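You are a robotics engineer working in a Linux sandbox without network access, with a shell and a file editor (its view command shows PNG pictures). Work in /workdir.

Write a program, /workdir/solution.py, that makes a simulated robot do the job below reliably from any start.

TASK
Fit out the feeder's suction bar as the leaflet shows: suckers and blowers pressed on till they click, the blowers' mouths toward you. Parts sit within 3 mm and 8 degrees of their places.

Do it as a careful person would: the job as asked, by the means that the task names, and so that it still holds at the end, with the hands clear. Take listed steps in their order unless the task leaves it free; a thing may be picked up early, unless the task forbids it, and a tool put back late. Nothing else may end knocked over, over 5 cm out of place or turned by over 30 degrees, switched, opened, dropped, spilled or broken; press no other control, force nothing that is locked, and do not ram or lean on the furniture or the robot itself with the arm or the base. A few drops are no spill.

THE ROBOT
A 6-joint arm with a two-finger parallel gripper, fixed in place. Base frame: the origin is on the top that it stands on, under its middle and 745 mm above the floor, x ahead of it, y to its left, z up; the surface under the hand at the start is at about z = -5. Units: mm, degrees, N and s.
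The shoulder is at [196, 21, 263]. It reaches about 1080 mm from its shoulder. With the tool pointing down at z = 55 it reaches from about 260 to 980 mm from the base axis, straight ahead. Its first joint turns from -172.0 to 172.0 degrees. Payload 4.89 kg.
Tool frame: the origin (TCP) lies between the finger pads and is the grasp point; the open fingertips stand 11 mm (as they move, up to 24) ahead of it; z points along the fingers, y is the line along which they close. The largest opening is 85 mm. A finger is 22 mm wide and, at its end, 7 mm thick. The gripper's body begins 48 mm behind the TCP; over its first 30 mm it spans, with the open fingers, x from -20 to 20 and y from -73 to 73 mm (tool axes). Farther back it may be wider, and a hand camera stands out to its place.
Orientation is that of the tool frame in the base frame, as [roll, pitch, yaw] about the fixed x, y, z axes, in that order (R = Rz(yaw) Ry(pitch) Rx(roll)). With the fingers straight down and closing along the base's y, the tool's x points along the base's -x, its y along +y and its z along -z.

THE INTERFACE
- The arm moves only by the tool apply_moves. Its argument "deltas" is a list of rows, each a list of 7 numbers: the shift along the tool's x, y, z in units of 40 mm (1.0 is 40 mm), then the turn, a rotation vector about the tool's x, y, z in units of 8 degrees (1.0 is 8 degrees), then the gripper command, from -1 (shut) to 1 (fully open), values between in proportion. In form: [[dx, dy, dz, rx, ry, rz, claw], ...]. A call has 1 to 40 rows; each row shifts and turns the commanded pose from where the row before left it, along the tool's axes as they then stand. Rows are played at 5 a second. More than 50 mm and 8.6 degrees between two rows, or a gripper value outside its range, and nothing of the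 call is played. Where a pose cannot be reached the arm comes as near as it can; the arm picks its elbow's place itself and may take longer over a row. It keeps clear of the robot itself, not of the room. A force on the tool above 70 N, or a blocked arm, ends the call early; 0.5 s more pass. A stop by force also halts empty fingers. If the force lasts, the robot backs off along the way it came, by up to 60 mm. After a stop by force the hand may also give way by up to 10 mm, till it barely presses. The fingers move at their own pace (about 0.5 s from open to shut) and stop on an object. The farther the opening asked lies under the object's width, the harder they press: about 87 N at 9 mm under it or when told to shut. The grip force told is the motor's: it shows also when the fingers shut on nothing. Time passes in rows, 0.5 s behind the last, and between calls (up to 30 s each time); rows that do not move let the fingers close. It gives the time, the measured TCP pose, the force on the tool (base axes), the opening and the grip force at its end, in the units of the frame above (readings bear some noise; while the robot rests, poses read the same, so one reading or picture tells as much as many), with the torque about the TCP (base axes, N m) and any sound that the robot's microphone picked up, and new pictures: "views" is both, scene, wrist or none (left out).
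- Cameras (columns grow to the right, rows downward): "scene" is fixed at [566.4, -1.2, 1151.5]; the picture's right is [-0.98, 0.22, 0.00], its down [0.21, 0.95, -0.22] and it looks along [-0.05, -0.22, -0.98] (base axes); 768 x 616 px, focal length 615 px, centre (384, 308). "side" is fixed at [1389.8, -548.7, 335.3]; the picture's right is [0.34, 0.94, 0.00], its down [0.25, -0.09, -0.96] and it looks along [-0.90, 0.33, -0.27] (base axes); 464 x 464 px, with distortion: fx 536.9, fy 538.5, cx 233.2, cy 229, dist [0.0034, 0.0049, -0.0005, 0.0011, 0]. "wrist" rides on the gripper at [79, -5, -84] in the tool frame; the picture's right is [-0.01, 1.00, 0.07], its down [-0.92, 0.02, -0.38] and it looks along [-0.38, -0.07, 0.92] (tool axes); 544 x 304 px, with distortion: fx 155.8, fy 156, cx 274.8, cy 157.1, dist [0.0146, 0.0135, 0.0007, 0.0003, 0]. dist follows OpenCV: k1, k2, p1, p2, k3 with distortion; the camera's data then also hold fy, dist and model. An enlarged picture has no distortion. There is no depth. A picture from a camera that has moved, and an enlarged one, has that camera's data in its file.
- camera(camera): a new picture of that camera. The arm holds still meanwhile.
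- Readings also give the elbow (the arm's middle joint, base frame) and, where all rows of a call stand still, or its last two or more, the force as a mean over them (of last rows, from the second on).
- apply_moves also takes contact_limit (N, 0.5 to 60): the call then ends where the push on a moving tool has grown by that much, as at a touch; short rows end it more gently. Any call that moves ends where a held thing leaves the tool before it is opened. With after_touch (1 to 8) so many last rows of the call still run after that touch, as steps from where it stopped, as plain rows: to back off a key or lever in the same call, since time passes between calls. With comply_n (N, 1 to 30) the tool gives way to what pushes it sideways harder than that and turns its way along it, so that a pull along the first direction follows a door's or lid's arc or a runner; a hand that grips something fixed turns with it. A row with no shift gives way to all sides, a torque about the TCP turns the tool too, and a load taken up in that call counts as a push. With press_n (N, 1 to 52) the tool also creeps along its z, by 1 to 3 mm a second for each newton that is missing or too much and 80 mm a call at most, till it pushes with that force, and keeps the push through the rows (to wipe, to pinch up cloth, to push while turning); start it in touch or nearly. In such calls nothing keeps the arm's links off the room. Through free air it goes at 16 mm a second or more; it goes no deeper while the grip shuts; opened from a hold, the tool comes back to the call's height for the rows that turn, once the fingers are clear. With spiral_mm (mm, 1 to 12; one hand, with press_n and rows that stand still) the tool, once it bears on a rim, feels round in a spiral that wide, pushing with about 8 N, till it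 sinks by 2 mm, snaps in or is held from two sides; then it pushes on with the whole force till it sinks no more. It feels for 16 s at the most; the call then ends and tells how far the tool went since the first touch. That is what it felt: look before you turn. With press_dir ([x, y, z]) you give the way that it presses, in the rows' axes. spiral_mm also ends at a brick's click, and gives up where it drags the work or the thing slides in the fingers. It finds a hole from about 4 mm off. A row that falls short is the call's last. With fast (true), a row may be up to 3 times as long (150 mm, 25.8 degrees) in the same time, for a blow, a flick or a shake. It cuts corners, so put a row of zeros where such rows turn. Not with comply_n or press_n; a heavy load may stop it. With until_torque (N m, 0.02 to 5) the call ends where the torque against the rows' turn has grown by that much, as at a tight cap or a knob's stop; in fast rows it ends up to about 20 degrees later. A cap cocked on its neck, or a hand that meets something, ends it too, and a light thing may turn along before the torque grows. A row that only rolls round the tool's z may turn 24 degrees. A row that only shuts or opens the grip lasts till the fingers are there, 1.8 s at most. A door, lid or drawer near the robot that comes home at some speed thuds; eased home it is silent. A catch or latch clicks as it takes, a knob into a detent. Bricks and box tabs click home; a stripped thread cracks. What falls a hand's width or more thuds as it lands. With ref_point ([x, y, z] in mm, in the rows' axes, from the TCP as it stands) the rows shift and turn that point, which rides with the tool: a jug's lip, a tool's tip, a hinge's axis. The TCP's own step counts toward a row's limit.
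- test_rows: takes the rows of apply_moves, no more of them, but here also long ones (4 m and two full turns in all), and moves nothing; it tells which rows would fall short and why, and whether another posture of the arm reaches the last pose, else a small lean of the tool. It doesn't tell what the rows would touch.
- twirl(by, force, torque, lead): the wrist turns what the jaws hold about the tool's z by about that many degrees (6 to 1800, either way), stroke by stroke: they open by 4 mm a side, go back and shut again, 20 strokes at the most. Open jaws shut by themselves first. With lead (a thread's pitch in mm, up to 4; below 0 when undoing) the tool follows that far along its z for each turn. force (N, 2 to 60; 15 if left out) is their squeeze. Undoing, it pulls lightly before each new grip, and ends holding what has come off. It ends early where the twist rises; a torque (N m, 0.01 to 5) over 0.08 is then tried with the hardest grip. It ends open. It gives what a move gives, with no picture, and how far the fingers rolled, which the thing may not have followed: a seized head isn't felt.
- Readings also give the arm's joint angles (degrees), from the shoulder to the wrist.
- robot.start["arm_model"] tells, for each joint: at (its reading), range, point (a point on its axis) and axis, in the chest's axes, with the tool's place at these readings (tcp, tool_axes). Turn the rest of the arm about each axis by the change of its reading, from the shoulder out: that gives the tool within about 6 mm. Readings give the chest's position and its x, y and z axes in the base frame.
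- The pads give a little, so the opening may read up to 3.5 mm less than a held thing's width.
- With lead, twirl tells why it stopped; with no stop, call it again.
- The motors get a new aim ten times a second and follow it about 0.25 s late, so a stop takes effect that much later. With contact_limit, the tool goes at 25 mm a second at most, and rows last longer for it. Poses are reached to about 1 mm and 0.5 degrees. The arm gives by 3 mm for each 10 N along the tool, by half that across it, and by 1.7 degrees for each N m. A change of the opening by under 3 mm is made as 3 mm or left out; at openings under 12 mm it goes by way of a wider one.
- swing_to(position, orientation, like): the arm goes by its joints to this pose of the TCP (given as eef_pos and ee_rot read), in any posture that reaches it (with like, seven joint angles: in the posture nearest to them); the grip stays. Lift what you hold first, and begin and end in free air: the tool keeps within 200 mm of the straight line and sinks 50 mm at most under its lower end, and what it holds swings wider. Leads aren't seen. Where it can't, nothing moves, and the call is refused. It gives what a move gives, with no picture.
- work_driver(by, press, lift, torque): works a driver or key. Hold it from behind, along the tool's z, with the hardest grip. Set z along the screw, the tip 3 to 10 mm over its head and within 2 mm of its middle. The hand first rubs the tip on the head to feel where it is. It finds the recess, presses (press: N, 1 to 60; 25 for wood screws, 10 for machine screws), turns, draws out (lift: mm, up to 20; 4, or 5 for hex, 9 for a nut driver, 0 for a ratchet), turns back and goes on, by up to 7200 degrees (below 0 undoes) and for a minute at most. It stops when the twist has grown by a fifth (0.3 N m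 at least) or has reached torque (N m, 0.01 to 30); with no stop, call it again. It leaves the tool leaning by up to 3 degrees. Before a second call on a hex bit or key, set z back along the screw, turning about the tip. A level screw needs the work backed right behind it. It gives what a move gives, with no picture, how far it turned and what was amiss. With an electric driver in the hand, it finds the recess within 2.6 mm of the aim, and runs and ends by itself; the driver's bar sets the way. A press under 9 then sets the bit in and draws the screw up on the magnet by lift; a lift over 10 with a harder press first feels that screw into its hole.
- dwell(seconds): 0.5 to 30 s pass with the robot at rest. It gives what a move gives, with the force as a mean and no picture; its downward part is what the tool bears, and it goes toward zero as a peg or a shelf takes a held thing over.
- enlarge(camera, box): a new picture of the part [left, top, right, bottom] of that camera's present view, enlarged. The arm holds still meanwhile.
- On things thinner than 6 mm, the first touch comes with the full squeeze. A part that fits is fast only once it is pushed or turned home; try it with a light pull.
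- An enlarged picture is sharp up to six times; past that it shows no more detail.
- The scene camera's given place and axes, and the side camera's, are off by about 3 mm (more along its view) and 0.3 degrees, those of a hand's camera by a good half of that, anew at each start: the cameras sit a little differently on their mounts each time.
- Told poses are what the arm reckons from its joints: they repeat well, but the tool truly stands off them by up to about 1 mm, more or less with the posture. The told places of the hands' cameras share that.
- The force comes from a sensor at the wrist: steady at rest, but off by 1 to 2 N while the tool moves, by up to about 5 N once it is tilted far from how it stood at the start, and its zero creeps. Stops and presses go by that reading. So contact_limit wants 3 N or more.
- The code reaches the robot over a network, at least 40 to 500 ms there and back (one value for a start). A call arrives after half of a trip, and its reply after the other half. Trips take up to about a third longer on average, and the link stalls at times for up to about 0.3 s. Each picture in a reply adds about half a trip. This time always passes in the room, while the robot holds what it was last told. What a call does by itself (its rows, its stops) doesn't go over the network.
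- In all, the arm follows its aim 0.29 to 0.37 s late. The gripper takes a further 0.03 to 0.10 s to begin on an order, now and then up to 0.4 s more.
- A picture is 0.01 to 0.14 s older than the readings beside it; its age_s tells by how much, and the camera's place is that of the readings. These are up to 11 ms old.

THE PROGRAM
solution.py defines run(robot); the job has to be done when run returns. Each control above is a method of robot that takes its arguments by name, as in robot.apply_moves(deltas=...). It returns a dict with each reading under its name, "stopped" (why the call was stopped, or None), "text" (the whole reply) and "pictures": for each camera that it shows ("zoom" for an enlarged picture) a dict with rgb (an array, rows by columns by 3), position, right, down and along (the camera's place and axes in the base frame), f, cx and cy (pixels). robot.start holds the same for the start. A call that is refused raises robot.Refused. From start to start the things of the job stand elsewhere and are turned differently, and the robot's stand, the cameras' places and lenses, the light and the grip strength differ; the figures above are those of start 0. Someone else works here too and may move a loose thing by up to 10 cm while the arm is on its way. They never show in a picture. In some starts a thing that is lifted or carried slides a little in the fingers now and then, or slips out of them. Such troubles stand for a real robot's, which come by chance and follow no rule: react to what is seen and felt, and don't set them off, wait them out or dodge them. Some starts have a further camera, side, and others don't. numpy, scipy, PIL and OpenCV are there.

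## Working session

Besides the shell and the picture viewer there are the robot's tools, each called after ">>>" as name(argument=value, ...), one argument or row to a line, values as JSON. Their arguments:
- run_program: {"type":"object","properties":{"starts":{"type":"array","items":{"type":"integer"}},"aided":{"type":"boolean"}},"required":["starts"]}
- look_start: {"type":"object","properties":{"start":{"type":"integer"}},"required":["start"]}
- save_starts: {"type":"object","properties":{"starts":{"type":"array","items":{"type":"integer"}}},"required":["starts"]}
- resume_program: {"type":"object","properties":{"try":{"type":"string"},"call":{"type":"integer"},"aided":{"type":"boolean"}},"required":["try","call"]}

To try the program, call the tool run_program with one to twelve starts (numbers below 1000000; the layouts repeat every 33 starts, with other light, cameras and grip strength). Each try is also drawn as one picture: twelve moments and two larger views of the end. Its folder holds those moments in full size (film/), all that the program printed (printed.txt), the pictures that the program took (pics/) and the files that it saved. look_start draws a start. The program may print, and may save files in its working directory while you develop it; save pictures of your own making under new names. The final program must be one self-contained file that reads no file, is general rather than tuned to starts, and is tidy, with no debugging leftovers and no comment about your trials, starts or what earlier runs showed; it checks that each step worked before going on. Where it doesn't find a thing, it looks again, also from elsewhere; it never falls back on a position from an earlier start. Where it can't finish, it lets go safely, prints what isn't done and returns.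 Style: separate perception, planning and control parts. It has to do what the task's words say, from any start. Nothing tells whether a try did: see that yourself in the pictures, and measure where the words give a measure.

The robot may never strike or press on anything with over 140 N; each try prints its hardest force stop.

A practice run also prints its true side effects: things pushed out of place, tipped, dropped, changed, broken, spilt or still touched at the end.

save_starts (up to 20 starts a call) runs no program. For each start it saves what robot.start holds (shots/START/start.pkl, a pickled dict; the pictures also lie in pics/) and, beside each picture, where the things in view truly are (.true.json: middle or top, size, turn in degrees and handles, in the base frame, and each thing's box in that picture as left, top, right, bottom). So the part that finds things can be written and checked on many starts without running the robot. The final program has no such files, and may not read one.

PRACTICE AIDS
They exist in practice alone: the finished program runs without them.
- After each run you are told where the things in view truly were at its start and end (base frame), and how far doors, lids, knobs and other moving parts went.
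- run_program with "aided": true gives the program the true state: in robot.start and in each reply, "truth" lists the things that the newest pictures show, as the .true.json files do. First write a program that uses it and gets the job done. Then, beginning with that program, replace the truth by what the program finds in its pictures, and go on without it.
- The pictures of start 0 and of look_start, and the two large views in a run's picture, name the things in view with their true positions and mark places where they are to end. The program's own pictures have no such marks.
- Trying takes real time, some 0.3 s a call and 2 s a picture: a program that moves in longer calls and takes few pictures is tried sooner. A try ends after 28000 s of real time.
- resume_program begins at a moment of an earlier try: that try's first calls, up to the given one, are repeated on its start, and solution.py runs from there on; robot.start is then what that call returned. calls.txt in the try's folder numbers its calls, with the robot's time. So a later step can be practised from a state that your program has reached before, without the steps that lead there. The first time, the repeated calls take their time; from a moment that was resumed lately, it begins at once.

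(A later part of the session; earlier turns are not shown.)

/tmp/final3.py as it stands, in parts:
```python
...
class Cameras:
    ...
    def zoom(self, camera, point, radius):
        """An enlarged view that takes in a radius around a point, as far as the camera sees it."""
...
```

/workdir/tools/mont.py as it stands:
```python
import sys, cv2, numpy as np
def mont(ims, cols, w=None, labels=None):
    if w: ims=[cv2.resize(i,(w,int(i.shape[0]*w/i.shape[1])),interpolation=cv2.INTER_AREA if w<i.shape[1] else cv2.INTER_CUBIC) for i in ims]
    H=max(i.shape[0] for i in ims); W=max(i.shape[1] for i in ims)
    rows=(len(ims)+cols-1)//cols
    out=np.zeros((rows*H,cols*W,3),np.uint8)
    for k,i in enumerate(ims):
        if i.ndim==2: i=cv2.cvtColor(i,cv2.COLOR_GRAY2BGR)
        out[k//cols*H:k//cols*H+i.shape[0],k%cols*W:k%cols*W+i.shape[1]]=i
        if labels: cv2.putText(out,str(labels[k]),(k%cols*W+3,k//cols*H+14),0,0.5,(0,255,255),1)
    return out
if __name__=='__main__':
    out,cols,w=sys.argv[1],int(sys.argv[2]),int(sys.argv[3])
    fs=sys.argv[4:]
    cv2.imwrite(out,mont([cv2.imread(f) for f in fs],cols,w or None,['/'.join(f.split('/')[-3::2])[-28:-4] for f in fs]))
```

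>>> run_program(
  starts=[2014,2026,2015,2017,2019,2021,2025,2029,2034,2037,2040,2044],
)

```text
start 2014: the program ran to its end; ended at 724 s after 490 calls; force stops 1, the hardest at 90 N; side effects: none; picture: runs/067_start2014/film.png
truly, at the start (base frame, mm): long brass sleeve middle [589.0, -95.0, 5.0], turned -53.0 degrees; short steel sleeve middle [341.0, 176.0, 0.0], turned -106.0 degrees; long brass sleeve middle [414.0, -93.0, 5.0], turned 117.0 degrees; short steel sleeve middle [423.0, 121.0, 0.0], turned 38.0 degrees; big black sucker middle [-11.0, 399.0, 3.0], turned -109.0 degrees; small blue sucker middle [260.0, -15.0, 3.0], turned -54.0 degrees; red blower middle [495.0, -239.0, 1.0], turned 133.0 degrees; big black sucker middle [137.0, 280.0, 3.0], turned -18.0 degrees; small blue sucker middle [442.0, 159.0, 3.0], turned 64.0 degrees; red blower middle [340.0, -77.0, 1.0], turned 138.0 degrees; drilled block middle [656.0, -50.0, 12.0], turned -85.0 degrees
truly, at the end (base frame, mm): long brass sleeve middle [421.0, -4.0, 51.0], turned -53.0 degrees; short steel sleeve middle [347.0, 61.0, 46.0], turned -131.0 degrees; long brass sleeve middle [235.0, 159.0, 51.0], turned -168.0 degrees; short steel sleeve middle [309.0, 94.0, 46.0], turned 17.0 degrees; big black sucker middle [235.0, 159.0, 75.0], turned -79.0 degrees; small blue sucker middle [310.0, 94.0, 65.0], turned -28.0 degrees; red blower middle [379.0, 22.0, 49.0], turned -39.0 degrees; big black sucker middle [422.0, -4.0, 75.0], turned -93.0 degrees; small blue sucker middle [347.0, 61.0, 65.0], turned 154.0 degrees; red blower middle [267.0, 121.0, 48.0], turned -41.0 degrees; spray powder carton middle [709.0, 145.0, 92.0], turned -148.0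 degrees; drilled block middle [656.0, -50.0, 12.0], turned -85.0 degrees; leaflet middle [433.0, 377.0, 115.0], turned -30.0 degrees
a short steel sleeve slipped out of the fingers
red blower: stopped in row 13: the held thing left the tool; the commanded pose is now the measured one
a red blower slipped out of the fingers
the suction bar is fitted out

start 2026: the program ran to its end; ended at 805 s after 479 calls; force stops 0; side effects: none; picture: runs/067_start2026/film.png
truly, at the start (base frame, mm): long brass sleeve middle [281.0, -412.0, 7.0], turned 76.0 degrees; short steel sleeve middle [40.0, -532.0, 3.0], turned 12.0 degrees; long brass sleeve middle [466.0, -395.0, 7.0], turned -102.0 degrees; short steel sleeve middle [43.0, -452.0, 3.0], turned -95.0 degrees; big black sucker middle [538.0, -730.0, 6.0], turned 91.0 degrees; small blue sucker middle [164.0, -470.0, 6.0], turned 30.0 degrees; red blower middle [129.0, -350.0, 4.0], turned -76.0 degrees; big black sucker middle [349.0, -599.0, 6.0], turned -84.0 degrees; small blue sucker middle [213.0, -552.0, 6.0], turned 110.0 degrees; red blower middle [-118.0, -406.0, 4.0], turned 33.0 degrees
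truly, at the end (base frame, mm): 
the suction bar is fitted out

start 2015: the program ran to its end; ended at 673 s after 439 calls; force stops 0; side effects: none; picture: runs/067_start2015/film.png
truly, at the start (base frame, mm): long brass sleeve middle [446.0, -590.0, 9.0], turned 73.0 degrees; short steel sleeve middle [109.0, -411.0, 4.0], turned 69.0 degrees; long brass sleeve middle [593.0, -514.0, 9.0], turned 150.0 degrees; short steel sleeve middle [108.0, -546.0, 4.0], turned 30.0 degrees; big black sucker middle [217.0, -624.0, 7.0], turned 54.0 degrees; small blue sucker middle [322.0, -479.0, 7.0], turned -66.0 degrees; red blower middle [280.0, -359.0, 5.0], turned 56.0 degrees; big black sucker middle [497.0, -689.0, 7.0], turned -61.0 degrees; small blue sucker middle [169.0, -564.0, 7.0], turned -153.0 degrees; red blower middle [294.0, -276.0, 5.0], turned -94.0 degrees; leather ink dabber middle [473.0, -419.0, 46.0], turned 96.0 degrees
truly, at the end (base frame, mm): long brass sleeve middle [366.0, -588.0, 53.0], turned 41.0 degrees; short steel sleeve middle [249.0, -502.0, 48.0], turned 83.0 degrees; long brass sleeve middle [172.0, -445.0, 53.0], turned 75.0 degrees; short steel sleeve middle [288.0, -531.0, 48.0], turned 45.0 degrees; big black sucker middle [366.0, -588.0, 76.0], turned 69.0 degrees; small blue sucker middle [288.0, -531.0, 67.0], turned -110.0 degrees; red blower middle [215.0, -467.0, 50.0], turned 145.0 degrees; big black sucker middle [172.0, -445.0, 76.0], turned -90.0 degrees; small blue sucker middle [249.0, -502.0, 67.0], turned -138.0 degrees; red blower middle [331.0, -554.0, 50.0], turned 142.0 degrees; leaflet middle [117.0, -794.0, 134.0], turned 149.0 degrees; drilled block middle [-80.0, -403.0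, 5.0], turned 170.0 degrees; leather ink dabber middle [473.0, -419.0, 46.0], turned 96.0 degrees
red blower: it is not where it was seen
the suction bar is fitted out

start 2017: the program ran to its end; ended at 778 s after 446 calls; force stops 0; side effects: none; picture: runs/067_start2017/film.png
truly, at the start (base frame, mm): 
truly, at the end (base frame, mm): 
the suction bar is fitted out

start 2019: the program ran to its end; ended at 995 s after 594 calls; force stops 1, the hardest at 70 N; side effects: none; picture: runs/067_start2019/film.png
truly, at the start (base frame, mm): long brass sleeve middle [771.0, 435.0, 10.0], turned 74.0 degrees; short steel sleeve middle [331.0, -198.0, 5.0], turned 32.0 degrees; long brass sleeve middle [338.0, 51.0, 10.0], turned -106.0 degrees; short steel sleeve middle [232.0, 148.0, 5.0], turned -114.0 degrees; big black sucker middle [557.0, 1.0, 8.0], turned 49.0 degrees; small blue sucker middle [802.0, 179.0, 8.0], turned -70.0 degrees; red blower middle [414.0, -219.0, 6.0], turned 58.0 degrees; big black sucker middle [501.0, 247.0, 8.0], turned 180.0 degrees; small blue sucker middle [941.0, 233.0, 8.0], turned 36.0 degrees; red blower middle [476.0, -178.0, 6.0], turned -111.0 degrees; steel pile corner middle [526.0, 467.0, 132.0], turned 81.0 degrees
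truly, at the end (base frame, mm): long brass sleeve middle [658.0, 218.0, 55.0], turned 58.0 degrees; short steel sleeve middle [584.0, 154.0, 50.0], turned 92.0 degrees; long brass sleeve middle [473.0, 57.0, 55.0], turned -106.0 degrees; short steel sleeve middle [547.0, 122.0, 50.0], turned -129.0 degrees; big black sucker middle [473.0, 57.0, 79.0], turned 72.0 degrees; small blue sucker middle [584.0, 153.0, 69.0], turned -69.0 degrees; red blower middle [505.0, 95.0, 52.0], turned -139.0 degrees; big black sucker middle [657.0, 218.0, 79.0], turned 179.0 degrees; small blue sucker middle [547.0, 121.0, 69.0], turned 82.0 degrees; red blower middle [615.0, 192.0, 52.0], turned -139.0 degrees; drilled block middle [431.0, -106.0, 17.0], turned -166.0 degrees; leaflet middle [862.0, -63.0, 138.0], turned -140.0 degrees
big black sucker: it is not where it was seen
the suction bar is fitted out

start 2021: the program ran to its end; ended at 724 s after 492 calls; force stops 0; side effects: none; picture: runs/067_start2021/film.png
truly, at the start (base frame, mm): long brass sleeve middle [681.0, -552.0, 4.0], turned 20.0 degrees; short steel sleeve middle [225.0, -248.0, -1.0], turned -7.0 degrees; long brass sleeve middle [341.0, -410.0, 4.0], turned 6.0 degrees; short steel sleeve middle [507.0, -355.0, -1.0], turned -53.0 degrees; big black sucker middle [446.0, -229.0, 2.0], turned -177.0 degrees; small blue sucker middle [229.0, -129.0, 2.0], turned 102.0 degrees; red blower middle [541.0, -409.0, 0.0], turned 2.0 degrees; big black sucker middle [357.0, -261.0, 2.0], turned -117.0 degrees; small blue sucker middle [640.0, -387.0, 2.0], turned 169.0 degrees; red blower middle [501.0, -494.0, 0.0], turned 168.0 degrees; leaflet middle [592.0, -122.0, 122.0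], turned -37.0 degrees
truly, at the end (base frame, mm): 
the suction bar is fitted out

start 2025: the program ran to its end; ended at 791 s after 502 calls; force stops 0; side effects: none; picture: runs/067_start2025/film.png
truly, at the start (base frame, mm): long brass sleeve middle [1004.0, -38.0, 3.0], turned 165.0 degrees; short steel sleeve middle [731.0, 51.0, -1.0], turned -21.0 degrees; long brass sleeve middle [364.0, -125.0, 3.0], turned 113.0 degrees; short steel sleeve middle [231.0, -285.0, -1.0], turned -90.0 degrees; big black sucker middle [960.0, 54.0, 1.0], turned -42.0 degrees; small blue sucker middle [479.0, -247.0, 1.0], turned 153.0 degrees; red blower middle [846.0, 42.0, -1.0], turned -74.0 degrees; big black sucker middle [737.0, -118.0, 1.0], turned -174.0 degrees; small blue sucker middle [503.0, -178.0, 1.0], turned -169.0 degrees; red blower middle [593.0, 10.0, -1.0], turned 7.0 degrees; drier bottle middle [309.0, 35.0, 102.0], turned -11.0 degrees; leaflet middle [617.0, 195.0, 120.0], turned 19.0 degrees
truly, at the end (base frame, mm): long brass sleeve middle [683.0, -48.0, 46.0], turned -173.0 degrees; short steel sleeve middle [593.0, -70.0, 42.0], turned -37.0 degrees; long brass sleeve middle [457.0, -102.0, 46.0], turned 144.0 degrees; short steel sleeve middle [548.0, -80.0, 42.0], turned -31.0 degrees; big black sucker middle [456.0, -102.0, 69.0], turned -57.0 degrees; small blue sucker middle [593.0, -69.0, 60.0], turned -173.0 degrees; red blower middle [640.0, -65.0, 44.0], turned 15.0 degrees; big black sucker middle [684.0, -47.0, 69.0], turned -175.0 degrees; small blue sucker middle [547.0, -80.0, 60.0], turned -154.0 degrees; red blower middle [503.0, -99.0, 44.0], turned 11.0 degrees; leaflet middle [617.0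, 195.0, 120.0], turned 19.0 degrees; drilled block middle [837.0, 93.0, 0.0], turned 14.0 degrees; drier bottle middle [309.0, 35.0, 102.0], turned -11.0 degrees; steel pile corner middle [1020.0, -239.0, 126.0], turned -143.0 degrees
long brass sleeve: the fingers did not get hold of it
long brass sleeve: it is not where it was seen
red blower: the fingers met something on the way in
red blower: the fingers met something on the way in
the suction bar is fitted out

start 2029: the program ran to its end; ended at 1009 s after 694 calls; force stops 0; side effects: none; picture: runs/067_start2029/film.png
truly, at the start (base frame, mm): long brass sleeve middle [323.0, 103.0, 7.0], turned -136.0 degrees; short steel sleeve middle [208.0, 681.0, 2.0], turned 76.0 degrees; long brass sleeve middle [161.0, 774.0, 7.0], turned -30.0 degrees; short steel sleeve middle [28.0, 496.0, 2.0], turned -166.0 degrees; big black sucker middle [376.0, 269.0, 5.0], turned -116.0 degrees; small blue sucker middle [-17.0, 514.0, 5.0], turned 3.0 degrees; red blower middle [83.0, 544.0, 3.0], turned -97.0 degrees; big black sucker middle [400.0, 446.0, 5.0], turned 117.0 degrees; small blue sucker middle [-8.0, 690.0, 5.0], turned 176.0 degrees; red blower middle [156.0, 284.0, 3.0], turned -44.0 degrees; leaflet middle [-178.0, 415.0, 129.0], turned 93.0 degrees; drilled block middle [-4.0, 800.0, 14.0], turned 57.0 degrees; feeder spares pack middle [-215.0, 865.0, 24.0], turned 86.0 degrees
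truly, at the end (base frame, mm): long brass sleeve middle [175.0, 365.0, 51.0], turned -73.0 degrees; short steel sleeve middle [163.0, 459.0, 46.0], turned 79.0 degrees; long brass sleeve middle [145.0, 601.0, 51.0], turned -41.0 degrees; short steel sleeve middle [157.0, 506.0, 46.0], turned 177.0 degrees; big black sucker middle [145.0, 600.0, 74.0], turned -71.0 degrees; small blue sucker middle [163.0, 459.0, 64.0], turned -27.0 degrees; red blower middle [177.0, 412.0, 49.0], turned 96.0 degrees; big black sucker middle [175.0, 365.0, 74.0], turned 127.0 degrees; small blue sucker middle [157.0, 506.0, 64.0], turned 161.0 degrees; red blower middle [159.0, 554.0, 48.0], turned 99.0 degrees; leaflet middle [-178.0, 415.0, 129.0], turned 93.0 degrees; drilled block middle [-4.0, 800.0, 14.0], turned 57.0 degrees
red blower: it did not go on its seat
red blower: it does not show on its seat
red blower: it did not go on its seat
red blower: it did not go on its seat
red blower: it does not show on its seat
red blower: it did not go on its seat
the suction bar is fitted out

start 2034: the program ran to its end; ended at 914 s after 560 calls; force stops 0; side effects: none; picture: runs/067_start2034/film.png
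truly, at the start (base frame, mm): long brass sleeve middle [700.0, -147.0, 4.0], turned 30.0 degrees; short steel sleeve middle [141.0, -285.0, -1.0], turned 132.0 degrees; long brass sleeve middle [512.0, -185.0, 4.0], turned -54.0 degrees; short steel sleeve middle [288.0, -316.0, -1.0], turned -107.0 degrees; big black sucker middle [762.0, -317.0, 2.0], turned 56.0 degrees; small blue sucker middle [511.0, -381.0, 2.0], turned 160.0 degrees; red blower middle [475.0, -246.0, 0.0], turned -136.0 degrees; big black sucker middle [440.0, -373.0, 2.0], turned -22.0 degrees; small blue sucker middle [414.0, -178.0, 2.0], turned -173.0 degrees; red blower middle [316.0, -390.0, 0.0], turned 70.0 degrees; drilled block middle [212.0, -398.0, 0.0], turned 166.0 degrees
truly, at the end (base frame, mm): long brass sleeve middle [613.0, -300.0, 47.0], turned 0.0 degrees; short steel sleeve middle [519.0, -296.0, 43.0], turned 177.0 degrees; long brass sleeve middle [377.0, -291.0, 47.0], turned -100.0 degrees; short steel sleeve middle [471.0, -295.0, 43.0], turned -92.0 degrees; big black sucker middle [613.0, -300.0, 70.0], turned 58.0 degrees; small blue sucker middle [518.0, -296.0, 61.0], turned 161.0 degrees; red blower middle [424.0, -285.0, 45.0], turned 178.0 degrees; big black sucker middle [377.0, -290.0, 70.0], turned -19.0 degrees; small blue sucker middle [471.0, -294.0, 61.0], turned 172.0 degrees; red blower middle [566.0, -291.0, 44.0], turned 178.0 degrees; leaflet middle [405.0, -629.0, 134.0], turned 174.0 degrees; drilled block middle [212.0, -398.0, 0.0], turned 166.0 degrees
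the suction bar is fitted out

start 2037: the program ran to its end; ended at 735 s after 488 calls; force stops 1, the hardest at 70 N; side effects: none; picture: runs/067_start2037/film.png
truly, at the start (base frame, mm): long brass sleeve middle [411.0, -365.0, 9.0], turned -45.0 degrees; short steel sleeve middle [550.0, 36.0, 4.0], turned 4.0 degrees; long brass sleeve middle [761.0, 20.0, 9.0], turned 114.0 degrees; short steel sleeve middle [897.0, 143.0, 4.0], turned 136.0 degrees; big black sucker middle [741.0, -171.0, 7.0], turned 65.0 degrees; small blue sucker middle [665.0, -226.0, 7.0], turned 119.0 degrees; red blower middle [592.0, -30.0, 5.0], turned -5.0 degrees; big black sucker middle [776.0, 69.0, 7.0], turned 91.0 degrees; small blue sucker middle [795.0, -217.0, 7.0], turned -23.0 degrees; red blower middle [415.0, 0.0, 5.0], turned -122.0 degrees; drilled block middle [841.0, -34.0, 15.0], turned -3.0 degrees; leaflet middle [563.0, 203.0, 133.0], turned 8.0 degrees
truly, at the end (base frame, mm): long brass sleeve middle [462.0, -148.0, 52.0], turned -1.0 degrees; short steel sleeve middle [604.0, -129.0, 48.0], turned -12.0 degrees; long brass sleeve middle [698.0, -116.0, 52.0], turned 99.0 degrees; short steel sleeve middle [557.0, -135.0, 48.0], turned 105.0 degrees; big black sucker middle [698.0, -116.0, 75.0], turned 66.0 degrees; small blue sucker middle [604.0, -129.0, 66.0], turned 118.0 degrees; red blower middle [652.0, -130.0, 50.0], turned 8.0 degrees; big black sucker middle [462.0, -148.0, 75.0], turned 46.0 degrees; small blue sucker middle [556.0, -135.0, 66.0], turned -67.0 degrees; red blower middle [510.0, -149.0, 49.0], turned 8.0 degrees; drilled block middle [841.0, -34.0, 15.0], turned -3.0 degrees; leaflet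 middle [563.0, 203.0, 133.0], turned 8.0 degrees
short steel sleeve: it has shifted in the fingers
the suction bar is fitted out

start 2040: the program ran to its end; ended at 770 s after 477 calls; force stops 0; side effects: none; picture: runs/067_start2040/film.png
truly, at the start (base frame, mm): long brass sleeve middle [484.0, -327.0, 8.0], turned 140.0 degrees; short steel sleeve middle [265.0, -315.0, 3.0], turned 0.0 degrees; long brass sleeve middle [326.0, -306.0, 8.0], turned 34.0 degrees; short steel sleeve middle [611.0, -396.0, 3.0], turned -140.0 degrees; big black sucker middle [474.0, -457.0, 6.0], turned 4.0 degrees; small blue sucker middle [272.0, -530.0, 6.0], turned 151.0 degrees; red blower middle [788.0, -398.0, 4.0], turned 111.0 degrees; big black sucker middle [295.0, -446.0, 6.0], turned 87.0 degrees; small blue sucker middle [781.0, -142.0, 6.0], turned 175.0 degrees; red blower middle [321.0, -228.0, 4.0], turned -23.0 degrees; leaflet middle [555.0, -644.0, 127.0], turned 176.0 degrees; drilled block middle [196.0, -389.0, 4.0], turned 124.0 degrees
truly, at the end (base frame, mm): long brass sleeve middle [612.0, -305.0, 52.0], turned 140.0 degrees; short steel sleeve middle [471.0, -290.0, 47.0], turned 29.0 degrees; long brass sleeve middle [377.0, -281.0, 52.0], turned 65.0 degrees; short steel sleeve middle [518.0, -295.0, 47.0], turned -139.0 degrees; big black sucker middle [377.0, -281.0, 75.0], turned 1.0 degrees; small blue sucker middle [471.0, -290.0, 65.0], turned -138.0 degrees; red blower middle [424.0, -278.0, 49.0], turned 175.0 degrees; big black sucker middle [612.0, -305.0, 75.0], turned 117.0 degrees; small blue sucker middle [518.0, -295.0, 65.0], turned 145.0 degrees; red blower middle [565.0, -292.0, 49.0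], turned 175.0 degrees; drilled block middle [196.0, -389.0, 4.0], turned 124.0 degrees; leaflet middle [555.0, -644.0, 127.0], turned 176.0 degrees
a red blower slipped out of the fingers
the suction bar is fitted out

start 2044: the program ran to its end; ended at 860 s after 584 calls; force stops 1, the hardest at 70 N; side effects: none; picture: runs/067_start2044/film.png
truly, at the start (base frame, mm): long brass sleeve middle [720.0, -502.0, 12.0], turned -146.0 degrees; short steel sleeve middle [709.0, -273.0, 7.0], turned 55.0 degrees; long brass sleeve middle [885.0, -447.0, 12.0], turned -165.0 degrees; short steel sleeve middle [387.0, -267.0, 7.0], turned -65.0 degrees; big black sucker middle [207.0, -454.0, 10.0], turned 89.0 degrees; small blue sucker middle [468.0, -248.0, 10.0], turned 86.0 degrees; red blower middle [175.0, -361.0, 8.0], turned -162.0 degrees; big black sucker middle [640.0, -514.0, 10.0], turned -149.0 degrees; small blue sucker middle [395.0, -468.0, 10.0], turned 92.0 degrees; red blower middle [62.0, -464.0, 8.0], turned 10.0 degrees
truly, at the end (base frame, mm): long brass sleeve middle [577.0, -381.0, 56.0], turned -160.0 degrees; short steel sleeve middle [484.0, -358.0, 51.0], turned 26.0 degrees; long brass sleeve middle [344.0, -324.0, 56.0], turned 150.0 degrees; short steel sleeve middle [437.0, -347.0, 51.0], turned -64.0 degrees; big black sucker middle [344.0, -324.0, 79.0], turned 105.0 degrees; small blue sucker middle [437.0, -347.0, 70.0], turned 68.0 degrees; red blower middle [532.0, -362.0, 53.0], turned 167.0 degrees; big black sucker middle [577.0, -381.0, 79.0], turned -150.0 degrees; small blue sucker middle [484.0, -358.0, 70.0], turned 92.0 degrees; red blower middle [392.0, -328.0, 53.0],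 turned 167.0 degrees; drilled block middle [269.0, -373.0, 8.0], turned 145.0 degrees; leaflet middle [439.0, -687.0, 133.0], turned 174.0 degrees
red blower: it does not show in the hand
red blower: it does not show in the hand
red blower: it does not show in the hand
the suction bar is fitted out
```

```bash
cd /workdir && python3 - <<'EOF'
import cv2,numpy as np,glob,sys
sys.path.insert(0,'tools')
from mont import mont
ims=[cv2.imread('runs/067_start%d/film.png'%s)[600:] for s in (2026,2017,2021)]
cv2.imwrite('/tmp/a.png',mont(ims,1,labels=[2026,2017,2021]))
z=[];l=[]
for s in (2026,2017,2021):
    fs=sorted(glob.glob('runs/067_start%d/pics/*zoom.png'%s))[-6:]; z+=[cv2.imread(f) for f in fs]; l+=[s]*len(fs)
cv2.imwrite('/tmp/b.png',mont(z,3,480,l))
EOF
cmp solution.py /tmp/final3.py && cmp solution.py runs/067_start2044/solution.py && echo same
```

```text
same
```

View /tmp/a.png

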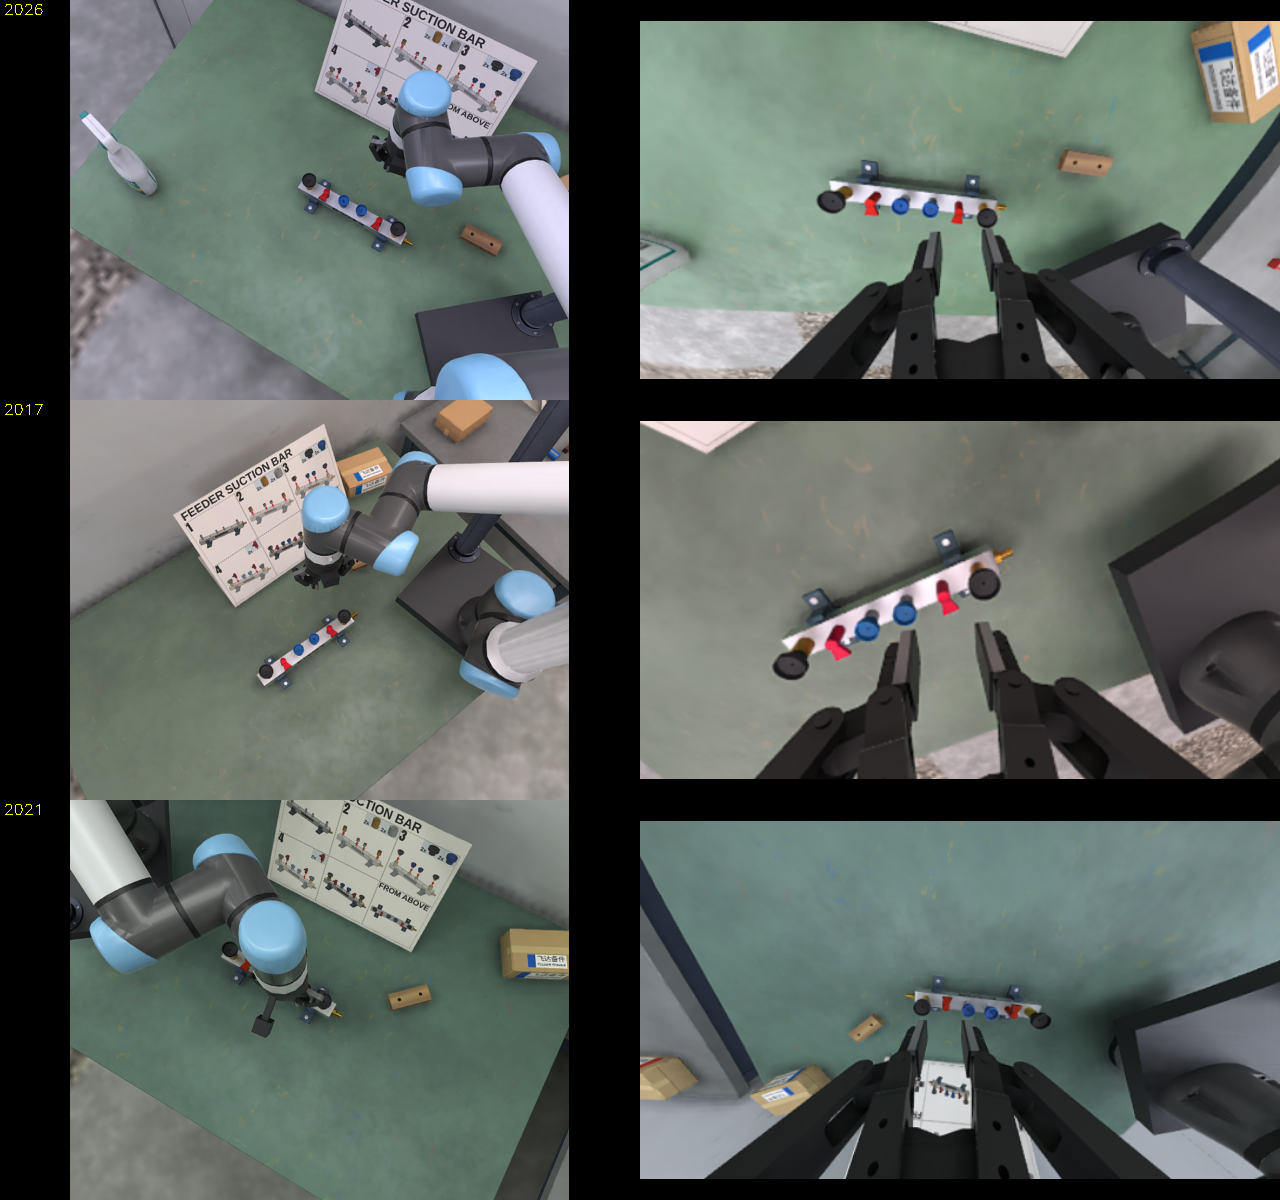

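View /tmp/b.png

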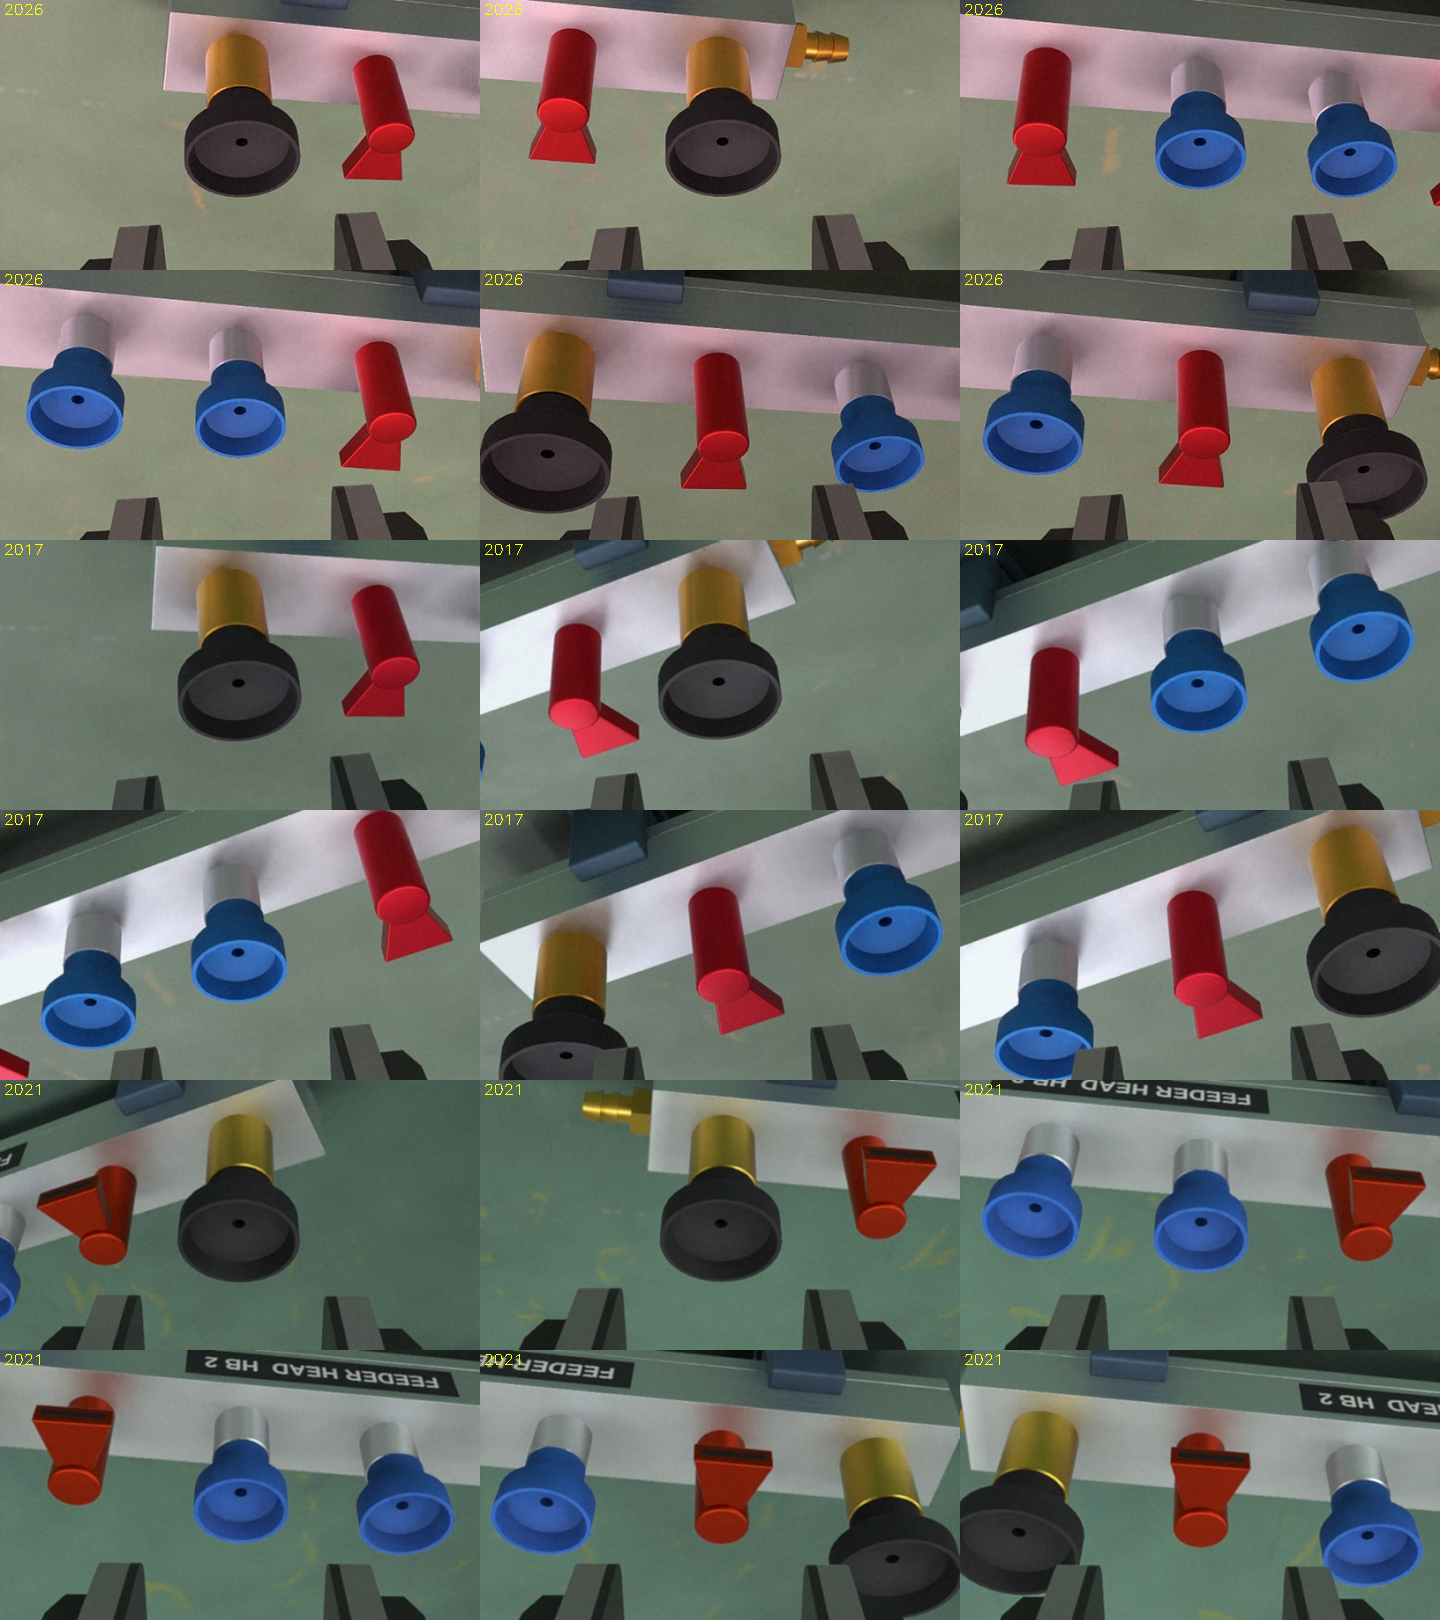

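```bash
cd /workdir && cmp solution.py runs/067_start2044/solution.py && python3 -m py_compile solution.py && echo "solution.py is the tested build" && grep -c "slipped" runs/067_start*/printed.txt runs/064_start*/printed.txt | grep -v ":0"
```

```text
solution.py is the tested build
runs/067_start2014/printed.txt:2
runs/067_start2040/printed.txt:1
runs/064_start1000/printed.txt:1
runs/064_start1001/printed.txt:1
runs/064_start1003/printed.txt:1
runs/064_start1024/printed.txt:6
```

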